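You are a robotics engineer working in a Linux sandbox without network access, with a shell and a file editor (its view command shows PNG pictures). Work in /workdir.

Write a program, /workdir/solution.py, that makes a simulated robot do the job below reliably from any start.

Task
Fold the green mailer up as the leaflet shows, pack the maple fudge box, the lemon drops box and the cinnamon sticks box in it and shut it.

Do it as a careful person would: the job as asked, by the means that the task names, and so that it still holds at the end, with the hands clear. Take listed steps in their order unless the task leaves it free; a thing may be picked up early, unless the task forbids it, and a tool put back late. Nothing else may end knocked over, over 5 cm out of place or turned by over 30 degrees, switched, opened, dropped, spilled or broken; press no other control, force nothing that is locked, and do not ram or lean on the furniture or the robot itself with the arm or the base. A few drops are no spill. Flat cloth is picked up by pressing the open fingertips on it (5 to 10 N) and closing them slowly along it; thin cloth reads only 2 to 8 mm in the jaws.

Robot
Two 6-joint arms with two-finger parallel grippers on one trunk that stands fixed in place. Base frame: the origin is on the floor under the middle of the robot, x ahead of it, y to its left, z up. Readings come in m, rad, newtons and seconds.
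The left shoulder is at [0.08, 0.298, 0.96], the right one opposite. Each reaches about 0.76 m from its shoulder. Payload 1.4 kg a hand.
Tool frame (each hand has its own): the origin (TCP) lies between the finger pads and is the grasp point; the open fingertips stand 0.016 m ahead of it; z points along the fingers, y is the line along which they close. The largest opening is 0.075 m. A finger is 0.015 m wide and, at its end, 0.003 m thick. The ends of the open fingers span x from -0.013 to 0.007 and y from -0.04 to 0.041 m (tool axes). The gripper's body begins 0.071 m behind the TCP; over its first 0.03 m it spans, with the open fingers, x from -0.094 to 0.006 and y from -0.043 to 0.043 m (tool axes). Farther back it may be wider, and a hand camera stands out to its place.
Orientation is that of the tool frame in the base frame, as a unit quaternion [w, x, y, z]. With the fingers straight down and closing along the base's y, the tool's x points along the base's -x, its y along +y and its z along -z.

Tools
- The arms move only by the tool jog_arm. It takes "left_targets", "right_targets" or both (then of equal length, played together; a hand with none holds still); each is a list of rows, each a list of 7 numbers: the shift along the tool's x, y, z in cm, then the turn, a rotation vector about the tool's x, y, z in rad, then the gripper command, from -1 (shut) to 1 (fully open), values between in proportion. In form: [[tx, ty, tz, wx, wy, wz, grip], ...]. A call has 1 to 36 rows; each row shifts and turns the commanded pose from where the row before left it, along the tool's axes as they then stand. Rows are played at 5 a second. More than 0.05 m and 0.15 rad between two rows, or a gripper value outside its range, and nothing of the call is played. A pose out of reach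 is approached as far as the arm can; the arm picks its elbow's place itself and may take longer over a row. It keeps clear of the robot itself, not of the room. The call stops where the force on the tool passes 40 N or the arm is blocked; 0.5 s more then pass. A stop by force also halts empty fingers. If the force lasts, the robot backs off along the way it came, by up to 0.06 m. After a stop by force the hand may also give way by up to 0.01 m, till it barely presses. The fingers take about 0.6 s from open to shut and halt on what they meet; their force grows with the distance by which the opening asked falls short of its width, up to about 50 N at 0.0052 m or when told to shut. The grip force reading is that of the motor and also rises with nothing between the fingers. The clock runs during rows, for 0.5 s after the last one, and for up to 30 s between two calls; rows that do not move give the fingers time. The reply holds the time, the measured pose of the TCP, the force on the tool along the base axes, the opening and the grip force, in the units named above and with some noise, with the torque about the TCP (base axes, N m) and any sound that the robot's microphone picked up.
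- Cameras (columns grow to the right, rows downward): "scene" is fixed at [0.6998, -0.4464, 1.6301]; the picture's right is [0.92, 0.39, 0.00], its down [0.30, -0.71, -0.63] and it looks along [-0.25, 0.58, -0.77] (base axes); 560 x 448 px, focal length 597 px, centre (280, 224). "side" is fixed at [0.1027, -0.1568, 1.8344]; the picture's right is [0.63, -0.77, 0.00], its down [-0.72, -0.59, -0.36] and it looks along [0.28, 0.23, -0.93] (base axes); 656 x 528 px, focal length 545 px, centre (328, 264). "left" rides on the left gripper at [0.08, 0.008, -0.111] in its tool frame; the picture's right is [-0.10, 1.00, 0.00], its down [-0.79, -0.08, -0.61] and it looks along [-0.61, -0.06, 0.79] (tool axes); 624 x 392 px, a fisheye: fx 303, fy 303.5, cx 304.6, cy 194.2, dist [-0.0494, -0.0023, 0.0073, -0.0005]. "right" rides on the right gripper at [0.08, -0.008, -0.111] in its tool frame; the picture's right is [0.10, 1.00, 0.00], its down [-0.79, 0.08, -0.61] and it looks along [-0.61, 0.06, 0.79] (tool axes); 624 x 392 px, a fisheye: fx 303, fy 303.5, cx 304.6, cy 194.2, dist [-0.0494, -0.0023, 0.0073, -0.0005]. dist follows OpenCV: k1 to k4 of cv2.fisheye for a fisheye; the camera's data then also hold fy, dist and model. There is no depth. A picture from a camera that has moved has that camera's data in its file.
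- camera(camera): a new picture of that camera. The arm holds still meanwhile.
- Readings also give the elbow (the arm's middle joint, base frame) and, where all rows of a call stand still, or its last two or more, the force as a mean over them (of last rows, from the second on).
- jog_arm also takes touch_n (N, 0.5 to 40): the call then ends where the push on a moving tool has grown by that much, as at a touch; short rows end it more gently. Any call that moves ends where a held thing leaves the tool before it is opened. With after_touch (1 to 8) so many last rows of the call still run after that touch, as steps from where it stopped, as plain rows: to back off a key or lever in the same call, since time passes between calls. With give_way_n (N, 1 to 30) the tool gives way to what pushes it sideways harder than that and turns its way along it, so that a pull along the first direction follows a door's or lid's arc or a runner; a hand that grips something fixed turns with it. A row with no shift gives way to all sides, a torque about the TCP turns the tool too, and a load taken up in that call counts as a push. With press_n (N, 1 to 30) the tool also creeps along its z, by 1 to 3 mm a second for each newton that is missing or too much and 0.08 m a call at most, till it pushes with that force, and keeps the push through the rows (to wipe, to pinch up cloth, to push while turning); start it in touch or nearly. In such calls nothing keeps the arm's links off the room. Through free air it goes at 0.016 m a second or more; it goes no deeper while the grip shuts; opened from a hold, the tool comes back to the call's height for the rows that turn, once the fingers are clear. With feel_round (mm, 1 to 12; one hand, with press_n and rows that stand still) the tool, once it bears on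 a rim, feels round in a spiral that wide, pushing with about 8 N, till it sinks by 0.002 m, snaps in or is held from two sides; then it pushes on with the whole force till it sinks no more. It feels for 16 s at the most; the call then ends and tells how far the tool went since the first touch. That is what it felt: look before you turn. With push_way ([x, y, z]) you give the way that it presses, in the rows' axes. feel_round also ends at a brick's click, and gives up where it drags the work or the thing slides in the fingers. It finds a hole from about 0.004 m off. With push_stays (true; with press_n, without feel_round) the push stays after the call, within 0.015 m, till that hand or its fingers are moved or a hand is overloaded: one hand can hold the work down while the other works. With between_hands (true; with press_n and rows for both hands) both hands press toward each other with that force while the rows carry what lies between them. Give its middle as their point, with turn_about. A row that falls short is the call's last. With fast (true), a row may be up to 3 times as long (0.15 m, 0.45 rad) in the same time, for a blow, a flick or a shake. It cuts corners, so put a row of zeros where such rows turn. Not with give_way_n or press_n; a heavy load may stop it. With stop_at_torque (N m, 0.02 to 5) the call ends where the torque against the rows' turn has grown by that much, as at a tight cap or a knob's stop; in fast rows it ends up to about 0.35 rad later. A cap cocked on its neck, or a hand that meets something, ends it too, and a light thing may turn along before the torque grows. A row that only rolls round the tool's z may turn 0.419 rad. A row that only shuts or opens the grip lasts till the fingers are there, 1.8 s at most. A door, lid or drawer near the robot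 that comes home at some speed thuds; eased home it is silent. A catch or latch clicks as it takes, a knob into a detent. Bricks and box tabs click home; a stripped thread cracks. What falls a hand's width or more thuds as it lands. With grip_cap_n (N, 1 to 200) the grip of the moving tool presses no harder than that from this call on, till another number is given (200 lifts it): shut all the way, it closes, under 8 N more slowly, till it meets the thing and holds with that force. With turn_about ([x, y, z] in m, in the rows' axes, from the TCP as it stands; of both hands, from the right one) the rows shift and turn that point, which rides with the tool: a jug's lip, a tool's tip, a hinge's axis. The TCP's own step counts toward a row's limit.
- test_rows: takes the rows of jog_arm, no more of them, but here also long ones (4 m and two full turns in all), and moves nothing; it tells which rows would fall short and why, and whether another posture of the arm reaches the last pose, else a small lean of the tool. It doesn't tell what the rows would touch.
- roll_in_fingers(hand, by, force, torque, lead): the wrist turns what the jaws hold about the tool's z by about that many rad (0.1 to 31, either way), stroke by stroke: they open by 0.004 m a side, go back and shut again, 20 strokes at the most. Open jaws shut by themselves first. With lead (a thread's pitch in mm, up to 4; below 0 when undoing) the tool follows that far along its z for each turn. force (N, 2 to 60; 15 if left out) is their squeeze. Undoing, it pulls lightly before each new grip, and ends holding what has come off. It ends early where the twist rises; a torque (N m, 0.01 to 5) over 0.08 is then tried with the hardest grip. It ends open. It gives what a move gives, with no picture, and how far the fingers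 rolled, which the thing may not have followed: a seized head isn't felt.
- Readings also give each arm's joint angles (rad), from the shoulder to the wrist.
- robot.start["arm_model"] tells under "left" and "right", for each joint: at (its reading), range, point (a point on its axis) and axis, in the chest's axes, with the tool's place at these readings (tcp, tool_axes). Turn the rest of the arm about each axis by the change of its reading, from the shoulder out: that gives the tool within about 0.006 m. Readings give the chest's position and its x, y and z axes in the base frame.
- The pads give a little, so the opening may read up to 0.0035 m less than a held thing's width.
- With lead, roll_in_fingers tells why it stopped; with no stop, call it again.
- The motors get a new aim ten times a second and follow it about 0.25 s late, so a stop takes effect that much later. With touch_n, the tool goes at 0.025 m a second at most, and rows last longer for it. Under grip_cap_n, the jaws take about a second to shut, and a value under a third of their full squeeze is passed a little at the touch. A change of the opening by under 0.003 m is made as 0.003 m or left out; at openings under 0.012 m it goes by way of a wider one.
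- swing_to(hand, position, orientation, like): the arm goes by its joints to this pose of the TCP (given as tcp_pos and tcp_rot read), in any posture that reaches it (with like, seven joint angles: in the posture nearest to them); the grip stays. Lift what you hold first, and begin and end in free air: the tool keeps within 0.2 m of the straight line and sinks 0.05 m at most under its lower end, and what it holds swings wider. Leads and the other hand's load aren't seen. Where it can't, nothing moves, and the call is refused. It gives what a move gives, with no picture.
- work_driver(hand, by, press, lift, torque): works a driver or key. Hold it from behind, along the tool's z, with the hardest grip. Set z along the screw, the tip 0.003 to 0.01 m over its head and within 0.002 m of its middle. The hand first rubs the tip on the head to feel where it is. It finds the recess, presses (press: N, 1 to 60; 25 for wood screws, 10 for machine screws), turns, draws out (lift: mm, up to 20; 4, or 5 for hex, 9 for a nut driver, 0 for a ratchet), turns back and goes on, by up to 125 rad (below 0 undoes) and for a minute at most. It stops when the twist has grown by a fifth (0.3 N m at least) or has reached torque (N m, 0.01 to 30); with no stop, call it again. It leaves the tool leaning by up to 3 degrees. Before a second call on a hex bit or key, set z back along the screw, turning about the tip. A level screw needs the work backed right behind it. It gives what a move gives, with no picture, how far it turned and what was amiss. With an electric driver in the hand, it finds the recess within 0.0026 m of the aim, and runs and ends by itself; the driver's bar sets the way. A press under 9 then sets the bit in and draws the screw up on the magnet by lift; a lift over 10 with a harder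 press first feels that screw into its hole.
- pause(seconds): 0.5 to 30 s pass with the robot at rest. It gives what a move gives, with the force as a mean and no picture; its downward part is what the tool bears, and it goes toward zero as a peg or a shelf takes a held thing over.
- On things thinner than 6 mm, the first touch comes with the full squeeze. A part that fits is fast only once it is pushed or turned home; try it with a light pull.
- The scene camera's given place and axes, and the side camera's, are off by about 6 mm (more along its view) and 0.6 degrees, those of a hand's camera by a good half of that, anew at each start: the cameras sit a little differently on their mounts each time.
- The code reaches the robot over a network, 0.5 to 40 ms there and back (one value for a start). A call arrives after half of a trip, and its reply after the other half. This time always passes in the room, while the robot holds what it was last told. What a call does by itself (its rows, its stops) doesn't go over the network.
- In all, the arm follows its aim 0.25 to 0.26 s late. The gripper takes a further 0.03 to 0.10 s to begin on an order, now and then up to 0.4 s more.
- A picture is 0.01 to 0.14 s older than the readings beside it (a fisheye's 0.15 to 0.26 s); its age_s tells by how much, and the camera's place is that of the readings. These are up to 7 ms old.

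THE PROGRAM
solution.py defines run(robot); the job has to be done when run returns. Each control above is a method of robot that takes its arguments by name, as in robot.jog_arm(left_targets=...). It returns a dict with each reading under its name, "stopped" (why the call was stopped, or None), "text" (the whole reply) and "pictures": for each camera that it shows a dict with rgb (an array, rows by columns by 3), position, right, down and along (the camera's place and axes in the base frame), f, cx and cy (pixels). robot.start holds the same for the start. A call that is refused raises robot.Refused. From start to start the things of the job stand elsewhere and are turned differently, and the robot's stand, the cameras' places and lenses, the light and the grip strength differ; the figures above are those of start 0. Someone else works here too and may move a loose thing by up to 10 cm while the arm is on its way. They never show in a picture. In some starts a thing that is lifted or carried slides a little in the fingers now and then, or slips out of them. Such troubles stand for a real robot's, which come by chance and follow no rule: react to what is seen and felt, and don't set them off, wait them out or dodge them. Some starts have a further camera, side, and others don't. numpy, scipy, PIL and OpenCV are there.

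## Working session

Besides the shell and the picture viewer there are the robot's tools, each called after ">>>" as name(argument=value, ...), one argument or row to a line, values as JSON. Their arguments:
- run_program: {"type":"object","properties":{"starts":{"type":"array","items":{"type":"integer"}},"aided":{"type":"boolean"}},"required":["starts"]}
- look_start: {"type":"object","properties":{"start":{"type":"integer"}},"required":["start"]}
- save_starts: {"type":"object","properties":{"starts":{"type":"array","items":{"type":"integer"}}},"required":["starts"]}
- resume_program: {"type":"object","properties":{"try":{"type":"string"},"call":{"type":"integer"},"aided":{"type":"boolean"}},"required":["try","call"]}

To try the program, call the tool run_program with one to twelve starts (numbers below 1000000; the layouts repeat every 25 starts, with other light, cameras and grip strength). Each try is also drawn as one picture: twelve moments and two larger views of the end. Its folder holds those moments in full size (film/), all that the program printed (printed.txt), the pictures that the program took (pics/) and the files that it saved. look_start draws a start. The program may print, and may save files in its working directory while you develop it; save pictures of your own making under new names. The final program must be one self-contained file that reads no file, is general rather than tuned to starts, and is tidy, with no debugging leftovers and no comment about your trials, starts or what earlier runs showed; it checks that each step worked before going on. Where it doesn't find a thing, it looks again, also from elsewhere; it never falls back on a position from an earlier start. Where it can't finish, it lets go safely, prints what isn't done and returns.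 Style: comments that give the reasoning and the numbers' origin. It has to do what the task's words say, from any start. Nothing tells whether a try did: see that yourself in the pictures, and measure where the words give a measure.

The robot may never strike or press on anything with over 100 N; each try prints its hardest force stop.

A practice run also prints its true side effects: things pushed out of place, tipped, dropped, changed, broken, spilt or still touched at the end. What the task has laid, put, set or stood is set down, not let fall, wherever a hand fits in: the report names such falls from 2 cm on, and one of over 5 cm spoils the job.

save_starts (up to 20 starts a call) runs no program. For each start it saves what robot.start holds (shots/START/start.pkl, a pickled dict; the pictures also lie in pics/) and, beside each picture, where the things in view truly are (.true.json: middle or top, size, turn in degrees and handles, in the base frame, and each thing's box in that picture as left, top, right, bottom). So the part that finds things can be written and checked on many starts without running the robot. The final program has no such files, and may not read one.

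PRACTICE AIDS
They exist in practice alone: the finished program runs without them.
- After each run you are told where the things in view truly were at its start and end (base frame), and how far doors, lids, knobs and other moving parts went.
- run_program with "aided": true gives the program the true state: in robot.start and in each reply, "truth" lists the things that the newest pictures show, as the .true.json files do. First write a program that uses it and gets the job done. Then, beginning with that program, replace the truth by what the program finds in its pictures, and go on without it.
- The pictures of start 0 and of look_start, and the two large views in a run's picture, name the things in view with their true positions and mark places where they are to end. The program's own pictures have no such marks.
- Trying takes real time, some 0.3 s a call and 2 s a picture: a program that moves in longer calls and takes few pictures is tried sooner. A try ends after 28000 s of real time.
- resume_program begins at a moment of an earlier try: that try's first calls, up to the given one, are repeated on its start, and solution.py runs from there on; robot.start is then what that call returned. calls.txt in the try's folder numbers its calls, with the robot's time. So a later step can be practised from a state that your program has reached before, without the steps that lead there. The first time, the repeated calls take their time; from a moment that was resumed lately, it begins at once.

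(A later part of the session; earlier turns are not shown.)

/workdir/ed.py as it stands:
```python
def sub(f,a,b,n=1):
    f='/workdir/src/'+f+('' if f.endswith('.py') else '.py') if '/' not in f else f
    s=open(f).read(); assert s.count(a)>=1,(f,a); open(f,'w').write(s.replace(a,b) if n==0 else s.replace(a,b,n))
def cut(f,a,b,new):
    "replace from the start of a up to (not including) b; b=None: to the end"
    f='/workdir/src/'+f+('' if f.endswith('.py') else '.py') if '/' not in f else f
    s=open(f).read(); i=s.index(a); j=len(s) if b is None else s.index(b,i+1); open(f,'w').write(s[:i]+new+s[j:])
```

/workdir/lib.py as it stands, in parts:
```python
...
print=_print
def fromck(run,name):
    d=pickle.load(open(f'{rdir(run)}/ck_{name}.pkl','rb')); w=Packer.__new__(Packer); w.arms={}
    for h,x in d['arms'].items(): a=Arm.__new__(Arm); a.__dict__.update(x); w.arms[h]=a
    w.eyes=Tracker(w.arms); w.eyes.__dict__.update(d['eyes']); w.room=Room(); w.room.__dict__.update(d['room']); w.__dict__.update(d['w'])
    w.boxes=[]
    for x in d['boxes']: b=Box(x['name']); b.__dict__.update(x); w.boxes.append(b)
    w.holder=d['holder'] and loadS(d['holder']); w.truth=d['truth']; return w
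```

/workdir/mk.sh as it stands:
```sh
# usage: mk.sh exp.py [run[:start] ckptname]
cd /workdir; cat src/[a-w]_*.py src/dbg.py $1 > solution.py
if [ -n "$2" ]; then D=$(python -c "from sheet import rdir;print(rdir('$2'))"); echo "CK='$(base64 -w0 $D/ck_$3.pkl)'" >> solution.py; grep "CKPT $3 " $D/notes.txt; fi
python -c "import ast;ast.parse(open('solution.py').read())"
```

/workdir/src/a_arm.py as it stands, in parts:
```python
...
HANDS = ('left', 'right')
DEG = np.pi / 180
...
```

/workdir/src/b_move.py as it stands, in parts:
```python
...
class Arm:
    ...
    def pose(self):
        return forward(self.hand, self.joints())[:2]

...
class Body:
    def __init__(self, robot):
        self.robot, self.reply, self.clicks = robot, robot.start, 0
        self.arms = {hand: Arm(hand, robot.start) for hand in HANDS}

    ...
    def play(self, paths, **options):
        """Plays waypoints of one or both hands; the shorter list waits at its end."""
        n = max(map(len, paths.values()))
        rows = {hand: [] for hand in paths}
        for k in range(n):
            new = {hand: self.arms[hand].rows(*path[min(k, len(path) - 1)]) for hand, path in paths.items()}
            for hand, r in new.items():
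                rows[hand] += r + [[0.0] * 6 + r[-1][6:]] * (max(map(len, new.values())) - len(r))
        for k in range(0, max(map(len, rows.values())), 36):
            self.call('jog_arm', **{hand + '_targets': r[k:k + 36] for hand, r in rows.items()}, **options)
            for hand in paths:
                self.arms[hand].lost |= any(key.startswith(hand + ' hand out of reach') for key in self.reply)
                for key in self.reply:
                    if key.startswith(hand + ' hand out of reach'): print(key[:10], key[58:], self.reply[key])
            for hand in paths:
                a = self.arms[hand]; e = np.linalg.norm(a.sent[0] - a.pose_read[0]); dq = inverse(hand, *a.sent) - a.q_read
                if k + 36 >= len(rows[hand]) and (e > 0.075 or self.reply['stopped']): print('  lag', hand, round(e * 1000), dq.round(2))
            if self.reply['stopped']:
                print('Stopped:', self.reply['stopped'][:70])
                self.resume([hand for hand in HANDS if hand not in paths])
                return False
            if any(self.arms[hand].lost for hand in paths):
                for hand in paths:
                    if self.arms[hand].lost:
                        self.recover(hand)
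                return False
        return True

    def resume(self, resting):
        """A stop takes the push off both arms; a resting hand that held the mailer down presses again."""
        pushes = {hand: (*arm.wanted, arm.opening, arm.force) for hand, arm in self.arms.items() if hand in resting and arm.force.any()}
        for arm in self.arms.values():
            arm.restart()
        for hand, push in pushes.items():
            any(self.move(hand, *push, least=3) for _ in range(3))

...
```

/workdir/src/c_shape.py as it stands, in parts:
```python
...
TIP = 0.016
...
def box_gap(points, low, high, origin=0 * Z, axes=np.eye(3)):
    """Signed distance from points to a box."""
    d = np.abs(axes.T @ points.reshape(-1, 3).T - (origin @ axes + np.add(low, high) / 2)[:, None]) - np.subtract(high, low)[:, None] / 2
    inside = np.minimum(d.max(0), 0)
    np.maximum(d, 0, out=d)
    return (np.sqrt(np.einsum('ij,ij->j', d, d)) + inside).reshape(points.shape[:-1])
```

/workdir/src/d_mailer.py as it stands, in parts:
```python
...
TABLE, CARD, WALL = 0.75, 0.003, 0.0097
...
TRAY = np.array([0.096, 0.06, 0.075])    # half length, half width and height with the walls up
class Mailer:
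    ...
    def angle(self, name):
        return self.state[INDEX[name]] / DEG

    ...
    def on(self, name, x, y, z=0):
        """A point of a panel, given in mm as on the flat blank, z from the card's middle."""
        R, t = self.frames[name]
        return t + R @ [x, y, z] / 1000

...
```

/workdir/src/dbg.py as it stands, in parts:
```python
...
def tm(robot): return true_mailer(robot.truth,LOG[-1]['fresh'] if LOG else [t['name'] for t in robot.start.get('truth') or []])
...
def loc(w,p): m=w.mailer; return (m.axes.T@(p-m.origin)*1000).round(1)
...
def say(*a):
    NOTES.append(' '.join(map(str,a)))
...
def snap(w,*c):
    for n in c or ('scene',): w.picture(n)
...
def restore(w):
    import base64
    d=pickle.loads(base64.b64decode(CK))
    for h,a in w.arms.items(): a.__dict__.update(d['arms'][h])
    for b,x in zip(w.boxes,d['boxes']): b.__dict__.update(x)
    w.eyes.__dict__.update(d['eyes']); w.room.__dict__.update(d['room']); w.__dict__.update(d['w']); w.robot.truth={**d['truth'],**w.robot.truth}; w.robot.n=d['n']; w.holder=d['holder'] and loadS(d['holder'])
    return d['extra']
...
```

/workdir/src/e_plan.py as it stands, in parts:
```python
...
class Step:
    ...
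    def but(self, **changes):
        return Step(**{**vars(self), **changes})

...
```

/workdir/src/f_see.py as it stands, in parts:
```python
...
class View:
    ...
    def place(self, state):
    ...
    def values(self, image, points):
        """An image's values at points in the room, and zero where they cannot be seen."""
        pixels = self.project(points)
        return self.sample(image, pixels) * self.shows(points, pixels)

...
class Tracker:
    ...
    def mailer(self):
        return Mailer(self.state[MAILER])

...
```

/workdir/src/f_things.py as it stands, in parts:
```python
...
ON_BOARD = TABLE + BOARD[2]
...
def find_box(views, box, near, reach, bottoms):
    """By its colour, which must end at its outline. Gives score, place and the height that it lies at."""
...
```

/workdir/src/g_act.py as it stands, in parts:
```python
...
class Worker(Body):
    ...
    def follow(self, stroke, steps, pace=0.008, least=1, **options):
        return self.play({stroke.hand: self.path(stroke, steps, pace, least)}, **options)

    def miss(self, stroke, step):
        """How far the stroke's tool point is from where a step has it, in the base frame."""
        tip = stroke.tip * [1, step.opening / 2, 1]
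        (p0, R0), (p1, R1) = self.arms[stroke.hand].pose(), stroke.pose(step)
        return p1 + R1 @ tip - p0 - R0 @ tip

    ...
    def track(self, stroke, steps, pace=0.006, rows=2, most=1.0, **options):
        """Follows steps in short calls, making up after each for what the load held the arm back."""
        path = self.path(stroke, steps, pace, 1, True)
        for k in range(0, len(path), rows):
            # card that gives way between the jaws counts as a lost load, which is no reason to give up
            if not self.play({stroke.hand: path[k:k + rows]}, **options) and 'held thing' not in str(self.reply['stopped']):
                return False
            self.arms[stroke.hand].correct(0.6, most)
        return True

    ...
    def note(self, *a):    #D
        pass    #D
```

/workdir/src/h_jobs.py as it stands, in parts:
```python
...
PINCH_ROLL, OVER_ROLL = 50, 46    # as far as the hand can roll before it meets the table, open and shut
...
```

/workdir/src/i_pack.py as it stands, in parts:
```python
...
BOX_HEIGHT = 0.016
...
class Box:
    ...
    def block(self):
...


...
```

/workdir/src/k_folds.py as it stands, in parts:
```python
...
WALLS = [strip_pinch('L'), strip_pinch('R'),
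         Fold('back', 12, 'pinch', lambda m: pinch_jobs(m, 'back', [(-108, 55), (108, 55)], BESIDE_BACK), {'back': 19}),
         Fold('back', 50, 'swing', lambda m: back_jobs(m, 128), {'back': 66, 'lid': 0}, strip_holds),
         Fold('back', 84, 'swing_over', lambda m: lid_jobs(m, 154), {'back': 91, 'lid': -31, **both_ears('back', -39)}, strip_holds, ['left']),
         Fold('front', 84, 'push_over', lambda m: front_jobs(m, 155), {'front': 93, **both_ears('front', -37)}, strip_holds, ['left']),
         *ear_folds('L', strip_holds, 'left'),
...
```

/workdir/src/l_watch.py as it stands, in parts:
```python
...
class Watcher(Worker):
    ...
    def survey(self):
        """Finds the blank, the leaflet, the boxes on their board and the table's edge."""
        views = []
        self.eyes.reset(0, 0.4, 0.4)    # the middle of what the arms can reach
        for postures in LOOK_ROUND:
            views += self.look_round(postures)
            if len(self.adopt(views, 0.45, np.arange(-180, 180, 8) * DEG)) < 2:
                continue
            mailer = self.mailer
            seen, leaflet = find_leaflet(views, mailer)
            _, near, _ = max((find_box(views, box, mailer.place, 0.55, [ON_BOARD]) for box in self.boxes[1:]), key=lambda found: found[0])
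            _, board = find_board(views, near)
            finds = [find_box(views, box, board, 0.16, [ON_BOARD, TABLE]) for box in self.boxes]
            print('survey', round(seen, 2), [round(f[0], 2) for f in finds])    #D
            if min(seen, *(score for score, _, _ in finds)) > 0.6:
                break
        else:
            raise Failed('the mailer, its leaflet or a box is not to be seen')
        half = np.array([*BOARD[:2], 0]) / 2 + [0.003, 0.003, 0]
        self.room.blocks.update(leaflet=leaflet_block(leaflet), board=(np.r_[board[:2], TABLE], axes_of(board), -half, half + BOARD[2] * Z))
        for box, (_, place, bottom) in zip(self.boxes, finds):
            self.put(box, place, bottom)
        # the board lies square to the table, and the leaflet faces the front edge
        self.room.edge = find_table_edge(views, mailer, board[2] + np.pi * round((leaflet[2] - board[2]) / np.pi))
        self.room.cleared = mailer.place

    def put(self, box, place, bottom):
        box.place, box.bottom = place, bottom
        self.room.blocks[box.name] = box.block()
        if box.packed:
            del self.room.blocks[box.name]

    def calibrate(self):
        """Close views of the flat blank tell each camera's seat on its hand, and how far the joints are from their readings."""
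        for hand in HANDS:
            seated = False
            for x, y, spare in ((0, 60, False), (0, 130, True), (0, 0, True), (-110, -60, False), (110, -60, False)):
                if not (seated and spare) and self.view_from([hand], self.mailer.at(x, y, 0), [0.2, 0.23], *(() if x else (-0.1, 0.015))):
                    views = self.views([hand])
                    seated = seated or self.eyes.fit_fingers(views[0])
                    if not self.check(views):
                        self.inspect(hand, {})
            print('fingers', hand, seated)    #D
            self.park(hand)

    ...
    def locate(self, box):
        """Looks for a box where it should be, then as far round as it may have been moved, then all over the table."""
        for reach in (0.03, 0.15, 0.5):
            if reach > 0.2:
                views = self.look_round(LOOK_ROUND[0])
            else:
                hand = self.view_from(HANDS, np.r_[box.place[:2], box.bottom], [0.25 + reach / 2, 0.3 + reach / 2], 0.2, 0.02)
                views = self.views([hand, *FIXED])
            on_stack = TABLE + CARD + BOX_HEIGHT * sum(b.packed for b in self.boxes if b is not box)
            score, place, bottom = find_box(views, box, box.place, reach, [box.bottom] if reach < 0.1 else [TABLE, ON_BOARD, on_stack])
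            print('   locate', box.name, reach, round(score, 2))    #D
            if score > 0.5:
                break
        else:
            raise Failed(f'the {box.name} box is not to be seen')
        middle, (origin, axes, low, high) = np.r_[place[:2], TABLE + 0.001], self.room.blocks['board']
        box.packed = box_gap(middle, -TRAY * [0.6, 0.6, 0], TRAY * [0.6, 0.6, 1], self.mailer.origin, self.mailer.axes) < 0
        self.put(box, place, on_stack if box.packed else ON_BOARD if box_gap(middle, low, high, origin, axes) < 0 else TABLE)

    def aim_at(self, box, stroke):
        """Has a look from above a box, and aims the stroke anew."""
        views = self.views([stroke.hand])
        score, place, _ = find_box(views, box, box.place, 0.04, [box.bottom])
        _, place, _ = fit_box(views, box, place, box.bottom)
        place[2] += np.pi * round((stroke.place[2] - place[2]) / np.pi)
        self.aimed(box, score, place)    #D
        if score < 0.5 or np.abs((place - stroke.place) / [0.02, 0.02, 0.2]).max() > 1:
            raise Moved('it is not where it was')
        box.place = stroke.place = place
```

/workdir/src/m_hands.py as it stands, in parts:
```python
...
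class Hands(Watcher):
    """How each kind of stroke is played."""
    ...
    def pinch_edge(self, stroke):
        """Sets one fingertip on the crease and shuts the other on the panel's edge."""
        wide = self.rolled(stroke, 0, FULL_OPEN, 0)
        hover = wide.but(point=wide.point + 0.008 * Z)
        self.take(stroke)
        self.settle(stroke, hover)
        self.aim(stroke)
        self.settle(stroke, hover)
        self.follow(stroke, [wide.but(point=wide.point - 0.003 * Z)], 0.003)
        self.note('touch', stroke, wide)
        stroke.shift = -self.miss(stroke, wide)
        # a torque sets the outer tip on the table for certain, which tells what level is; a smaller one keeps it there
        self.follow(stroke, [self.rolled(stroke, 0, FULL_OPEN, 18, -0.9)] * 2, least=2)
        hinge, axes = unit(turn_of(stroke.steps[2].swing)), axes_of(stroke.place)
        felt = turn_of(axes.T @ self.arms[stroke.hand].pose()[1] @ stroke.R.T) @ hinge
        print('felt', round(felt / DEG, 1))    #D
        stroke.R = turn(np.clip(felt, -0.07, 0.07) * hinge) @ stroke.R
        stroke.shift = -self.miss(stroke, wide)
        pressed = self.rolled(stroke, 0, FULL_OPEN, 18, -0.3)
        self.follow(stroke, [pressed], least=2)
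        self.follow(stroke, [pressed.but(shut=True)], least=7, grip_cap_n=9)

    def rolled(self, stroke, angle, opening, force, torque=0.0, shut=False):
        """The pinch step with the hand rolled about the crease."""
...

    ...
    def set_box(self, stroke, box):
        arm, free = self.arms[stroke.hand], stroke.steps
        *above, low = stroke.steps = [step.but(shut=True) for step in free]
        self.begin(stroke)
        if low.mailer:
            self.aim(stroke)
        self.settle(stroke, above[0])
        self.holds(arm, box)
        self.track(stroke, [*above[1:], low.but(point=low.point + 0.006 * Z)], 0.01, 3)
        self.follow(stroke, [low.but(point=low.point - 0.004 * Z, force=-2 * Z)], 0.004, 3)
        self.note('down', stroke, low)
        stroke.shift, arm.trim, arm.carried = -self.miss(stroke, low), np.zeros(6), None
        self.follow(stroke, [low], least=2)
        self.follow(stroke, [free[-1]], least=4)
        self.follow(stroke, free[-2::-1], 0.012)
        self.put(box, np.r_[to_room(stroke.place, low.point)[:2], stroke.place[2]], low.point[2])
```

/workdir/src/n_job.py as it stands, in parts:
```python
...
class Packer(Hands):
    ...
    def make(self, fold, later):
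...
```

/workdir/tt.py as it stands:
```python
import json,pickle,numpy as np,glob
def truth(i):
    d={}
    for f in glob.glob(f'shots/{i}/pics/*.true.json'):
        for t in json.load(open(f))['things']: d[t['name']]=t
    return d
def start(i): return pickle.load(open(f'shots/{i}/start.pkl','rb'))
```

```bash
cd /workdir && grep -v "CKPT\|look\|felt" runs/060_start4/notes.txt | sed 's/ Ft \[[^]]*\]//' | cut -c1-135 | awk '/--- back swing/{p=1} /relocate|---|While|see|hold|slid/{print;next} p' | head -70; python - <<'E'
from lib import *
w=fromck('60:4','A3'); print(w.mailer.place,{k:(b[0].round(2)) for k,b in w.room.blocks.items()},w.room.edge,w.room.cleared)
E
```

```text
relocate [0.362 -0.145] -80 ['right']
  44 hold: off [-3 1 0] w 69.9 F [0 1 14]  moved [2 1 0]
  47 slid: off [-1 3 1] rot [8 0 -1] w 70.1 F [0 7 5]  moved [1 -28 -1]
   52 see0 554/589 [] [-3 3 0]  | 
relocate [0.362 -0.148] -80 ['right']
  60 hold: off [-1 -1 0] w 69.8 F [-1 -2 13]  moved [3 2 0]
  63 slid: off [0 6 2] rot [7 1 0] w 69.9 F [-2 7 9]  moved [7 -8 0]
   68 see0 541/569 [] [-3 3 0]  | 
--- front raise_front right -2
   120 see0 501/521 ['front 69'] [-2 3 0]  | front=69 back=-0
relocate [0.343 0.088] -103 ['left']
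  129 hold: off [0 0 0] w 2.5 F [-1 -1 4]  moved [4 1 0]
  130 slid: off [-1 2 1] w 2.5 F [2 0 -4] front=68 moved [-238 28 -24]
   137 see0 523/545 [] [-3 4 0]  | 
--- inner L pinch left 12
   160 see0 427/431 ['inner L 22'] [-3 3 0]  | topL=-1 innerL=22
--- inner R pinch left 12
   185 see0 407/411 ['inner R 21'] [-3 3 0]  | topR=-0 innerR=19
--- back pinch left 9
   208 see0 468/480 ['back 17'] [-3 3 0]  | back=17 beR=5 TILT17
  219 hold: off [-3 -1 16] rot [-2 4 -1] w 69.6 F [3 3 34] innerL=20 TILT3 moved [2 2 0]
--- back swing right 12
  225 grip: off [0 1 0] w 2.1 F [1 -3 0] front~72 lid=3 innerL=18 wingR=20 TILT5 moved [2 -3 -1]
  227 arc: off [-1 -1 -2] w 2.1 F [-1 6 -3] front~67 back=21 moved [3 -9 0]
  229 arc: off [-1 -2 1] w 2.1 F [-1 6 -4] front~65 back=24 TILT3 moved [2 -15 -1]
  231 arc: off [0 0 -2] w 2.1 F [-1 5 -3] front~62 back=28 lid=5 wingR=16 TILT5 moved [4 -26 0]
  233 arc: off [1 2 2] w 2.1 F [-2 5 -3] front~60 back=35 lid=9 topL=-2 innerL=16 wingR=10 TILT7 moved [5 -34 0]
  235 arc: off [-1 -1 2] w 2.1 F [-1 5 -2] back=45 lid=15 wingR=4 TILT5 moved [4 -47 1]
  237 arc: off [-1 -1 3] w 2.1 F [-1 4 -2] front~64 back=52 lid=24 wingR=-2 TILT3 moved [5 -60 2]
  239 arc: off [-2 -3 3] w 2.1 F [-1 4 -2] back=54 lid=39 wingR=-10 moved [3 -76 0]
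  241 arc: off [-1 6 7] rot [3 1 -1] w 2.1 F [0 4 0] back~49 lid=60 innerL=18 wingR=-12 moved [0 -81 -2]
  255 peak6: off [1 3 -1] w 2.2 F [4 2 2] back~39 lid=68 topL=-1 innerL=20 wingR=-15 moved [-1 -90 -4]
   262 see0 38/297 NO ?? ['back 51'] [-36 -26 -23] lid:37>0 innerL:17>0 beR:5>-1 wingR:-0>6 | front~69 back~25 lid=37 innerL=17 wingR=-
   268 see1 38/266 NO ?? ['back 79'] [-58 24 21] back:24>79 lid:37>1 tuck:-0>-9 innerL:17>0 beR:5>-1 wingR:-0>9 | 
   273 see2 430/462 ['back 24'] [-3 2 0] innerL:17>3 | 
--- back swing right 12
  281 grip: off [-2 -1 2] w 2.1 F [-1 -1 1] front~71 back=23 wingR=17 TILT3 moved [-8 -1 -3]
  282 arc: off [-5 6 7] w 2.1 F [2 -5 0] lid=32 outerL=2 wingR=9 TILT6 moved [-23 11 -9]
  283 arc: off [-1 2 0] w 2.1 F [1 -7 1] front~77 wingR=7 TILT12 moved [-19 -6 -9]
  284 arc: off [1 6 -2] w 2.1 F [1 -7 0] lid=30 wingR=2 TILT12 moved [-17 -12 -8]
  286 arc: off [1 3 -1] w 2.1 F [-2 6 -1] back=35 outerL=-2 TILT9 moved [-11 -26 -6]
  288 arc: off [1 7 -1] w 2.1 F [-2 7 0] lid=36 outerL=-5 wingR=-3 outerR=2 innerR=36 TILT12 moved [-11 -32 -6]
  290 arc: off [-9 7 8] rot [3 2 0] w 2.1 F [-4 8 -1] back~43 lid=42 outerL=-2 wingR=-5 innerR=29 TILT14 moved [-16 -44 -3]
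  292 arc: off [-3 1 3] w 2.1 F [-6 7 0] back~62 lid=35 wingR=-14 topR=3 innerR=25 TILT26 moved [-12 -40 -6]
  294 arc: off [-9 -1 11] rot [1 3 1] w 2.1 F [-1 5 3] front~90 back=80 lid=44 feR=5 wingR=-5 topR=2 innerR=22 TILT14 moved [-1 -72 7]
  lag right 84 [0 0.04 0.04 0.22 0 -0.04]
Stopped: stopped in row 1 (right hand): the arm was blocked; the commanded pose
  312 peak7: off [-8 4 8] w 2.1 F [-3 4 0] back=76 lid=47 TILT14 moved [-1 -72 7]
   319 see0 353/421 ?? ['back 39'] [-3 2 0] innerL:18>3 | back~40 lid~38 outerL=0 wingR=1 outerR=-0
   322 see1 22/218 NO ?? ['back 73'] [-24 -28 -20] back:40>73 lid:38>7 innerL:18>3 | front=69
   327 see2 146/445 NO ?? ['back 44'] [7 0 -3] back:40>44 lid:38>47 beL:0>-10 innerL:18>4 | 
   332 see3 365/440 ?? ['back 40'] [-3 2 0] innerL:18>3 | 
--- back swing right 12
  340 grip: off [-2 2 2] w 2.1 F [0 1 0] wingR=17 moved [-9 14 -4]
  342 arc: off [-5 14 4] rot [3 2 -1] w 2.1 F [0 -3 0] back=34 lid=26 outerL=2 wingR=7 TILT5 moved [-25 27 -11]
  344 arc: off [1 1 -1] w 2.1 F [0 -5 -1] back=30 lid=14 outerR=-7 TILT7 moved [-7 -12 -5]
  346 arc: off [3 -1 -2] w 2.1 F [-2 6 -1] back=44 lid=15 wingR=3 TILT8 moved [-3 -20 -5]
  348 arc: off [2 2 -1] w 2.1 F [-1 6 0] back=56 lid=17 outerL=1 wingR=-0 outerR=-4 TILT9 moved [-5 -20 -5]
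  350 arc: off [-1 5 1] w 2.1 F [-2 6 0] wingR=-4 topR=-2 TILT12 moved [-7 -23 -5]
  352 arc: off [-1 5 3] w 2.1 F [-3 7 0] front~92 back~68 lid=20 feR=16 wingR=-9 outerR=-2 TILT15 moved [-6 -24 -5]
  354 arc: off [-3 4 6] w 2.1 F [-2 6 1] front~95 back~77 lid=22 wingR=-13 outerR=1 innerR=13 TILT17 moved [-8 -26 -4]
  356 arc: off [-8 7 12] w 2.1 F [-3 6 5] back~83 lid=28 feR=13 wingR=-11 TILT17 moved [-11 -31 -1]
  lag right 75 [0.01 0.05 0.05 0.14 0.12 -0.01]
  lag right 86 [0.01 0.06 0.05 0.17 0.13 -0.04]
right hand  row 1 (row 1: the arm would meet the robot's body; short by 0.009 m and 0.052 rad)
  lag right 95 [0.01 0.06 0.05 0.2 0.15 -0.06]
  374 peak7: off [-8 10 11] rot [3 2 -1] w 2.2 F [0 3 7] front~92 feR=11 wingR=-8 innerR=16 TILT14 moved [-10 -32 1]
   381 see0 343/412 ?? ['back 52'] [-3 3 0] innerL:18>4 | front~72 back~52 lid~35 feR=6 wingR=2
   384 see1 325/395 ?? ['back 54'] [-3 2 0] innerL:18>4 | 
   387 see2 330/418 ?? ['back 53'] [-3 2 0] innerL:18>6 wingR:2>-8 | 
[0.3585 0.09172 -1.82] {'leaflet': array([0.74, -0.23, 0.75]), 'board': array([0.43, -0.53, 0.75]), 'maple fudge': array([0.34, -0.53, 0.77]), 'lemon drops': array([0.43, -0.53, 0.77]), 'cinnamon sticks': array([0.52, -0.53, 0.77])} (array([0.2366, -0.1382, 0.75]), array([1, 0, 0])) [0.4148 -0.1382 -1.398]
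```

View /workdir/runs/060_start4/film.png

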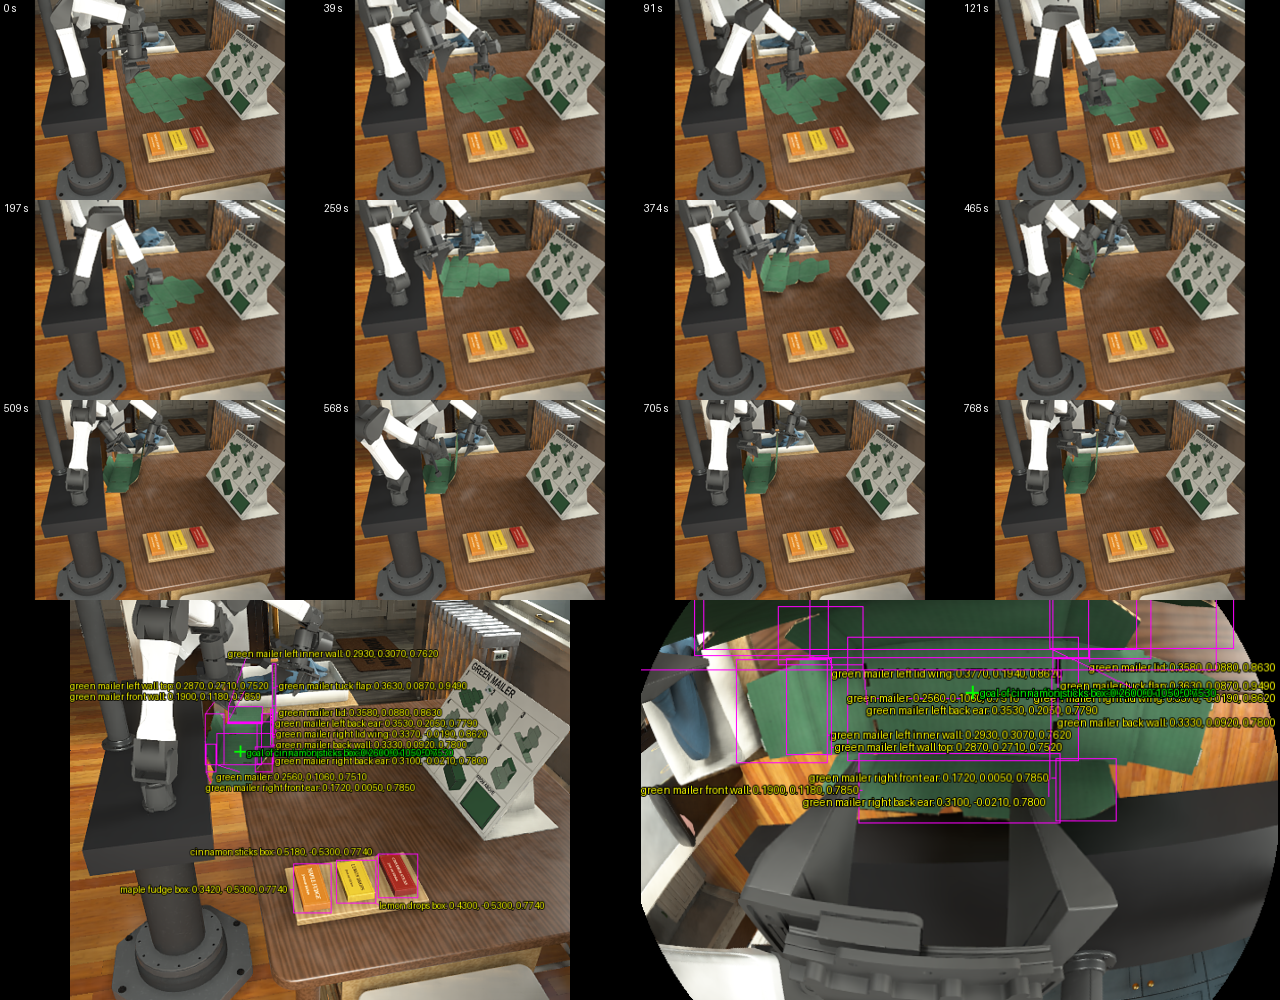

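```bash
cd /workdir
python - <<'E'
from ed import *
sub('l_watch.py',"""            finds = [find_box(views, box, board, 0.16, [ON_BOARD, TABLE]) for box in self.boxes]""","""            finds = [find_box(views, box, board, 0.16, [ON_BOARD]) for box in self.boxes]""")
sub('l_watch.py',"""        for box, (_, place, bottom) in zip(self.boxes, finds):
            self.put(box, place, bottom)""","""        for box, (_, place, _) in zip(self.boxes, finds):
            self.put(box, place)""")
cut('l_watch.py',"    def put(self, box, place, bottom):","    def calibrate(self):",'''    def stack_top(self, box):
        return TABLE + CARD + BOX_HEIGHT * sum(b.packed for b in self.boxes if b is not box)

    def put(self, box, place):
        """Notes where a box is, which also tells what it lies on."""
        middle, (origin, axes, low, high) = np.r_[place[:2], TABLE + 0.001], self.room.blocks['board']
        box.packed = box_gap(middle, -TRAY * [0.6, 0.6, 0], TRAY * [0.6, 0.6, 1], self.mailer.origin, self.mailer.axes) < 0
        box.place, box.bottom = place, self.stack_top(box) if box.packed else ON_BOARD if box_gap(middle, low, high, origin, axes) < 0 else TABLE
        self.room.blocks[box.name] = box.block()
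        if box.packed:
            del self.room.blocks[box.name]

''')
cut('l_watch.py',"            on_stack = TABLE + CARD","            print('   locate'","""            score, place, _ = find_box(views, box, box.place, reach, [box.bottom] if reach < 0.1 else [TABLE, ON_BOARD, self.stack_top(box)])
""")
cut('l_watch.py',"        middle, (origin, axes, low, high) = np.r_[place[:2], TABLE + 0.001], self.room.blocks['board']\n        box.packed = box_gap(middle, -TRAY * [0.6, 0.6, 0], TRAY * [0.6, 0.6, 1], self.mailer.origin, self.mailer.axes) < 0\n        self.put","    def aim_at","        self.put(box, place)\n\n")
sub('m_hands.py',"stroke.place[2]], low.point[2])","stroke.place[2]])")
sub('b_move.py',"self.robot, self.reply, self.clicks = robot, robot.start, 0","self.robot, self.reply, self.clicks, self.stopped = robot, robot.start, 0, None")
sub('b_move.py',"""                self.resume([hand for hand in HANDS if hand not in paths])
                return False""","""                reason = self.reply['stopped']
                self.resume([hand for hand in HANDS if hand not in paths])
                self.stopped = reason
                return False""")
sub('b_move.py',"""        n = max(map(len, paths.values()))
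""","""        n, self.stopped = max(map(len, paths.values())), None
""")
sub('g_act.py',"str(self.reply['stopped'])","str(self.stopped)")
E
cat ed.py; grep -n "def put" -B3 -A12 src/l_watch.py | head -5; sed -n '/def locate/,/def aim_at/p' src/l_watch.py
cat > x_p.py <<'E'
def roll(self, stroke, press=18):
    width = self.arms[stroke.hand].width; A=self.arms[stroke.hand]
    self.note('shut', stroke, self.rolled(stroke, 0, width, 0))
    stroke.shift = -self.miss(stroke, self.rolled(stroke, 0, width, 0))
    arc = [self.rolled(stroke, a, width, np.interp(a, [8, 28], [press, 10]), 0.1, True) for a in np.r_[np.arange(2, 16, 2), np.linspace(16, PINCH_ROLL, 10)]]
    for k in range(0,len(arc),2):
        self.follow(stroke,arc[k:k+2]); t=tm(self.robot); p,R=A.pose(); s=np.sign(R[:,1]@t.axes[:,1])
        tip=lambda g:(self.mailer.axes.T@(p+R@[0,g*s*A.width/2,TIP]-self.mailer.origin)*1000).round(1)
        say(self.robot.n,'in',tip(-1),'out',tip(1),'w',round(A.width*1000,1),'g',self.reply[stroke.hand+'_grip_force'],'roll',round(np.arcsin(s*R[2,1])/DEG,1),[round(t.angle(n),1) for n in('back','back ear R','back ear L','lid')],'tilt',self.robot.truth['green mailer']['tilt'],loc(self,t.origin)[:2])
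        if A.width<width-0.02: break
    snap(self,stroke.hand); raise SystemExit
Hands.roll=roll
def main(w):
    restore(w)
    try: w.make(WALLS[2],WALLS[3:])
    except SystemExit: pass
E
sh mk.sh x_p.py 60:23 A2
```

```text
def sub(f,a,b,n=1):
    f='/workdir/src/'+f+('' if f.endswith('.py') else '.py') if '/' not in f else f
    s=open(f).read(); assert s.count(a)>=1,(f,a); open(f,'w').write(s.replace(a,b) if n==0 else s.replace(a,b,n))
def cut(f,a,b,new):
    "replace from the start of a up to (not including) b; b=None: to the end"
    f='/workdir/src/'+f+('' if f.endswith('.py') else '.py') if '/' not in f else f
    s=open(f).read(); i=s.index(a); j=len(s) if b is None else s.index(b,i+1); open(f,'w').write(s[:i]+new+s[j:])
67-    def stack_top(self, box):
68-        return TABLE + CARD + BOX_HEIGHT * sum(b.packed for b in self.boxes if b is not box)
69-
70:    def put(self, box, place):
71-        """Notes where a box is, which also tells what it lies on."""
    def locate(self, box):
        """Looks for a box where it should be, then as far round as it may have been moved, then all over the table."""
        for reach in (0.03, 0.15, 0.5):
            if reach > 0.2:
                views = self.look_round(LOOK_ROUND[0])
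            else:
                hand = self.view_from(HANDS, np.r_[box.place[:2], box.bottom], [0.25 + reach / 2, 0.3 + reach / 2], 0.2, 0.02)
                views = self.views([hand, *FIXED])
            score, place, _ = find_box(views, box, box.place, reach, [box.bottom] if reach < 0.1 else [TABLE, ON_BOARD, self.stack_top(box)])
            print('   locate', box.name, reach, round(score, 2))    #D
            if score > 0.5:
                break
        else:
            raise Failed(f'the {box.name} box is not to be seen')
        self.put(box, place)

    def aim_at(self, box, stroke):
CKPT A2 call 165 clock 293.5 wall 263
```

```bash
cd /workdir && python - <<'E'
from ed import *
sub('m_hands.py',"""        self.follow(stroke, [wide.but(point=wide.point - 0.003 * Z)], 0.003)
        self.note('touch', stroke, wide)
""","""        for _ in range(4):    # friction leads the tip astray on its way down, but alike each time
            self.follow(stroke, [hover, wide.but(point=wide.point - 0.003 * Z)], 0.003)
            self.note('touch', stroke, wide)
            astray = self.miss(stroke, wide) * [1, 1, 0]
            if np.linalg.norm(astray) < 0.002:
                break
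            stroke.shift = stroke.shift + 0.7 * astray
""")
E
sh mk.sh x_p.py 60:23 A2
```

```text
CKPT A2 call 165 clock 293.5 wall 263
```

>>> resume_program(
  try="060_start23",
  call=165,
  aided=true,
)

```text
start 23: the program ran to its end; ended at 322 s after 21 calls; force stops 0; side effects: none; picture: runs/061_start23/film.png
truly, at the start (base frame, m): green mailer middle [0.388, 0.165, 0.751], turned -69.0 degrees; maple fudge box middle [0.546, -0.133, 0.774], turned -45.0 degrees; green mailer inside top [0.392, 0.166, 0.753], turned -69.0 degrees; lemon drops box middle [0.608, -0.071, 0.774], turned -45.0 degrees; cinnamon sticks box middle [0.67, -0.009, 0.774], turned -45.0 degrees; green mailer front wall middle [0.303, 0.132, 0.751], turned to 0.0 degrees (shut 90.0, open 0.0); green mailer left front ear middle [0.263, 0.24, 0.751], turned to -0.0 degrees (shut 90.0, open 0.0); green mailer right front ear middle [0.345, 0.025, 0.751], turned to -0.0 degrees (shut 90.0, open 0.0); green mailer left outer wall middle [0.342, 0.285, 0.751], turned to -0.0 degrees (shut 90.0, open 0.0); green mailer right outer wall middle [0.435, 0.044, 0.751], turned to -0.0 degrees (shut 90.0, open 0.0); green mailer back wall middle [0.474, 0.198, 0.751], turned to -0.0 degrees (shut 90.0, open 0.0); green mailer left wall top middle [0.328, 0.322, 0.751], turned to 0.0 degrees (shut 90.0, open 0.0); green mailer right wall top middle [0.448, 0.008, 0.751], turned to 0.0 degrees (shut 90.0, open 0.0); green mailer left back ear middle [0.432, 0.305, 0.751], turned to 0.0 degrees (shut 90.0, open 0.0); green mailer right back ear middle [0.514, 0.09, 0.751], turned to 0.0 degrees (shut 90.0, open 0.0); green mailer left inner wall middle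 [0.315, 0.357, 0.751], turned to 0.0 degrees (shut 90.0, open 0.0)
truly, at the end (base frame, m): green mailer middle [0.357, 0.195, 0.752], turned -89.0 degrees; maple fudge box middle [0.546, -0.133, 0.774], turned -45.0 degrees; green mailer inside top [0.361, 0.195, 0.753], turned -89.0 degrees; lemon drops box middle [0.608, -0.071, 0.774], turned -45.0 degrees; cinnamon sticks box middle [0.67, -0.009, 0.774], turned -45.0 degrees; green mailer right back ear middle [0.449, 0.081, 0.752], turned to 1.0 degrees (shut 90.0, open 0.0); green mailer right outer wall middle [0.359, 0.066, 0.752], turned to 0.0 degrees (shut 90.0, open 0.0); green mailer right wall top middle [0.359, 0.028, 0.752], turned to 0.0 degrees (shut 90.0, open 0.0); green mailer right lid wing middle [0.541, 0.089, 0.752], turned to 1.1 degrees (shut 90.0, open 0.0); green mailer right inner wall middle [0.36, -0.009, 0.764], turned to 20.2 degrees (shut 90.0, open 0.0); green mailer back wall middle [0.449, 0.197, 0.752], turned to 0.1 degrees (shut 90.0, open 0.0); green mailer right front ear middle [0.289, 0.079, 0.783], turned to 0.0 degrees (shut 90.0, open 0.0); green mailer lid middle [0.54, 0.198, 0.752], turned to -0.1 degrees (shut 90.0, open 0.0); green mailer front wall middle [0.287, 0.194, 0.784], turned to 66.6 degrees (shut 90.0, open 0.0); green mailer left back ear middle [0.446, 0.312, 0.752], turned to 0.3 degrees (shut 90.0, open 0.0); green mailer tuck flap middle [0.626, 0.199, 0.752], turned to -0.1 degrees (shut 90.0, open 0.0)
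truly, parts that move: green mailer front wall turns from 90 (shut) to 0 (open) degrees: 0 at the start, 0 to 120.6 on the way, 66.6 at the end; green mailer left front ear turns from 90 (shut) to 0 (open) degrees: -0 at the start, -0 to 0.1 on the way, -0 at the end; green mailer right front ear turns from 90 (shut) to 0 (open) degrees: -0 at the start, -0 to -0 on the way, 0 at the end; green mailer left outer wall turns from 90 (shut) to 0 (open) degrees: -0 at the start, -0.1 to 1.1 on the way, 0.1 at the end; green mailer right outer wall turns from 90 (shut) to 0 (open) degrees: -0 at the start, -0.1 to 1 on the way, 0 at the end; green mailer back wall turns from 90 (shut) to 0 (open) degrees: -0 at the start, -1.2 to 10.9 on the way, 0.1 at the end; green mailer left wall top turns from 90 (shut) to 0 (open) degrees: 0 at the start, -1 to 3.2 on the way, -1 at the end; green mailer right wall top turns from 90 (shut) to 0 (open) degrees: 0 at the start, -0.9 to 6.5 on the way, 0 at the end
calls 186 wall 222 cpu 1
```

```bash
cd /workdir; cat runs/061*/notes.txt
```

```text
--- back pinch left 9
  175 touch: off [1 -3 0] w 75.1 F [-1 0 5] front=67 innerL~23 innerR=20 moved [-3 0 1]
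  176 touch: off [0 0 1] w 74.7 F [1 -1 5]  moved [-3 0 1]
felt -0.7
  179 shut: off [0 4 -3] w 67.7 F [0 -3 21]  moved [-2 1 2]
180 in [113.8 59.6 1.9] out [116 127.2 3] w 67.7 g 8.2 roll 0.9 [np.float64(1.9), np.float64(3.1), np.float64(0.3), np.float64(-0.0)] tilt 0 [-2.2 0.8]
181 in [113.6 58.9 2.1] out [115.3 126.3 7.7] w 67.7 g 7.3 roll 4.8 [np.float64(4.8), np.float64(6.5), np.float64(0.3), np.float64(-0.0)] tilt 0 [-2.2 0.8]
182 in [113.9 58.5 2.3] out [115.1 125 12.5] w 67.3 g 6.8 roll 8.8 [np.float64(7.7), np.float64(9.7), np.float64(0.3), np.float64(-0.0)] tilt 0 [-2.2 0.8]
183 in [113.8 58 2.6] out [114.9 123.8 17.1] w 67.3 g 6.4 roll 12.4 [np.float64(10.9), np.float64(11.8), np.float64(0.3), np.float64(-0.0)] tilt 0 [-2.2 0.8]
184 in [113.7 62.2 3.3] out [113.8 112.9 21.7] w 54.0 g 0.0 roll 20.0 [np.float64(0.1), np.float64(1.0), np.float64(0.3), np.float64(-0.1)] tilt 0 [-2.3 1.8]
185 in [113.5 64.2 3.8] out [113.6 101.1 21.9] w 41.1 g 0.0 roll 26.2 [np.float64(0.1), np.float64(1.0), np.float64(0.3), np.float64(-0.1)] tilt 0 [-1.3 2.9]
calls 186 wall 222 cpu 1
```

```bash
cd /workdir && python - <<'E'
from ed import *
sub('./x_p.py',"self.follow(stroke,arc[k:k+2]);","self.follow(stroke,arc[k:k+2],grip_cap_n=9 if k<4 else 20);")
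sub('./x_p.py',"[round(t.angle(n),1) for n in('back','back ear R','back ear L','lid')]","[float(round(t.angle(n),1)) for n in('back','back ear R','back ear L','lid')]")
E
sh mk.sh x_p.py 60:23 A2
```

```text
CKPT A2 call 165 clock 293.5 wall 263
```

>>> resume_program(
  try="060_start23",
  call=165,
  aided=true,
)

```text
start 23: the program ran to its end; ended at 321 s after 21 calls; force stops 0; side effects: gift mailer right back ear is still touched; gift mailer right side is still touched; picture: runs/062_start23/film.png
truly, at the start (base frame, m): green mailer middle [0.388, 0.165, 0.751], turned -69.0 degrees; maple fudge box middle [0.546, -0.133, 0.774], turned -45.0 degrees; green mailer inside top [0.392, 0.166, 0.753], turned -69.0 degrees; lemon drops box middle [0.608, -0.071, 0.774], turned -45.0 degrees; cinnamon sticks box middle [0.67, -0.009, 0.774], turned -45.0 degrees; green mailer front wall middle [0.303, 0.132, 0.751], turned to 0.0 degrees (shut 90.0, open 0.0); green mailer left front ear middle [0.263, 0.24, 0.751], turned to -0.0 degrees (shut 90.0, open 0.0); green mailer right front ear middle [0.345, 0.025, 0.751], turned to -0.0 degrees (shut 90.0, open 0.0); green mailer left outer wall middle [0.342, 0.285, 0.751], turned to -0.0 degrees (shut 90.0, open 0.0); green mailer right outer wall middle [0.435, 0.044, 0.751], turned to -0.0 degrees (shut 90.0, open 0.0); green mailer back wall middle [0.474, 0.198, 0.751], turned to -0.0 degrees (shut 90.0, open 0.0); green mailer left wall top middle [0.328, 0.322, 0.751], turned to 0.0 degrees (shut 90.0, open 0.0); green mailer right wall top middle [0.448, 0.008, 0.751], turned to 0.0 degrees (shut 90.0, open 0.0); green mailer left back ear middle [0.432, 0.305,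 0.751], turned to 0.0 degrees (shut 90.0, open 0.0); green mailer right back ear middle [0.514, 0.09, 0.751], turned to 0.0 degrees (shut 90.0, open 0.0); green mailer left inner wall middle [0.315, 0.357, 0.751], turned to 0.0 degrees (shut 90.0, open 0.0)
truly, at the end (base frame, m): green mailer middle [0.353, 0.197, 0.753], turned -90.0 degrees; maple fudge box middle [0.546, -0.133, 0.774], turned -45.0 degrees; green mailer inside top [0.357, 0.196, 0.755], turned -90.0 degrees; lemon drops box middle [0.608, -0.071, 0.774], turned -45.0 degrees; cinnamon sticks box middle [0.67, -0.009, 0.774], turned -45.0 degrees; green mailer right back ear middle [0.431, 0.081, 0.778], turned to 4.6 degrees (shut 90.0, open 0.0); green mailer right outer wall middle [0.353, 0.068, 0.751], turned to 1.0 degrees (shut 90.0, open 0.0); green mailer right lid wing middle [0.495, 0.087, 0.844], turned to 0.1 degrees (shut 90.0, open 0.0); green mailer right wall top middle [0.353, 0.029, 0.751], turned to -0.0 degrees (shut 90.0, open 0.0); green mailer back wall middle [0.434, 0.196, 0.779], turned to 47.4 degrees (shut 90.0, open 0.0); green mailer right inner wall middle [0.353, -0.007, 0.764], turned to 20.3 degrees (shut 90.0, open 0.0); green mailer right front ear middle [0.283, 0.081, 0.782], turned to 0.0 degrees (shut 90.0, open 0.0); green mailer lid middle [0.495, 0.195, 0.846], turned to -0.0 degrees (shut 90.0, open 0.0); green mailer front wall middle [0.283, 0.196, 0.785], turned to 66.6 degrees (shut 90.0, open 0.0); green mailer tuck flap middle [0.554, 0.194, 0.909], turned to 0.0 degrees (shut 90.0, open 0.0); green mailer left back ear middle [0.433, 0.311, 0.78], turned to 0.3 degrees (shut 90.0, open 0.0)
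truly, parts that move: green mailer front wall turns from 90 (shut) to 0 (open) degrees: 0 at the start, 0 to 66.7 on the way, 66.6 at the end; green mailer left front ear turns from 90 (shut) to 0 (open) degrees: -0 at the start, -0 to -0 on the way, -0 at the end; green mailer right front ear turns from 90 (shut) to 0 (open) degrees: -0 at the start, -0 to -0 on the way, 0 at the end; green mailer left outer wall turns from 90 (shut) to 0 (open) degrees: -0 at the start, -0 to -0 on the way, -0 at the end; green mailer right outer wall turns from 90 (shut) to 0 (open) degrees: -0 at the start, -0 to 1 on the way, 1 at the end; green mailer back wall turns from 90 (shut) to 0 (open) degrees: -0 at the start, -0 to 47.4 on the way, 47.4 at the end; green mailer left wall top turns from 90 (shut) to 0 (open) degrees: 0 at the start, 0 to 0 on the way, 0 at the end; green mailer right wall top turns from 90 (shut) to 0 (open) degrees: 0 at the start, -0.9 to 0 on the way, -0 at the end
calls 186 wall 25 cpu 1
```

```bash
cd /workdir; cat runs/062*/notes.txt
```

```text
--- back pinch left 9
  173 touch: off [0 2 0] w 75.1 F [0 1 4] front=67 innerL~23 innerR=20 moved [-3 0 1]
felt 0.4
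  176 shut: off [-2 5 -2] w 64.8 F [3 2 18]  moved [-3 0 1]
177 in [111.8 60.3 1.7] out [113.1 125.1 4.2] w 64.8 g 7.5 roll 2.2 [3.3, 3.5, 0.3, -0.0] tilt 0 [-3 -0.1]
178 in [111.7 59.7 1.9] out [112.8 124.1 8.7] w 64.8 g 6.9 roll 6.0 [6.2, 6.5, 0.3, -0.0] tilt 0 [-3 -0.1]
179 in [111.8 60.7 1.9] out [112.9 123 12.9] w 63.3 g 16.1 roll 10.0 [10.1, 4.6, 0.3, -0.0] tilt 0 [-3 -0.1]
180 in [111.9 60.6 1.9] out [112.9 122.1 16.6] w 63.3 g 16.2 roll 13.5 [13.5, 4.3, 0.3, -0.0] tilt 0 [-3 -0.1]
181 in [111.6 59.5 2.9] out [112 118.7 25.4] w 63.3 g 16.8 roll 20.8 [20.7, 6.0, 0.3, -0.0] tilt 0 [-3 -1.1]
182 in [111.8 59 3.2] out [112.3 114.7 33.4] w 63.3 g 16.6 roll 28.5 [28.4, 5.9, 0.3, -0.0] tilt 0 [-3 -1.1]
183 in [111.7 58.4 3.5] out [111.7 109.4 40.9] w 63.3 g 16.4 roll 36.3 [36.2, 5.4, 0.3, -0.0] tilt 0 [-3 -1.1]
184 in [111.8 57.1 3.1] out [111.3 103.4 46.3] w 63.3 g 16.9 roll 43.0 [42.9, 5.3, 0.3, -0.0] tilt 0 [-3 -1.1]
185 in [110.1 57.9 2.3] out [110.3 100.6 49] w 63.3 g 17.4 roll 47.5 [47.3, 4.6, 0.3, -0.0] tilt 1 [-3 -1.1]
calls 186 wall 25 cpu 1
```

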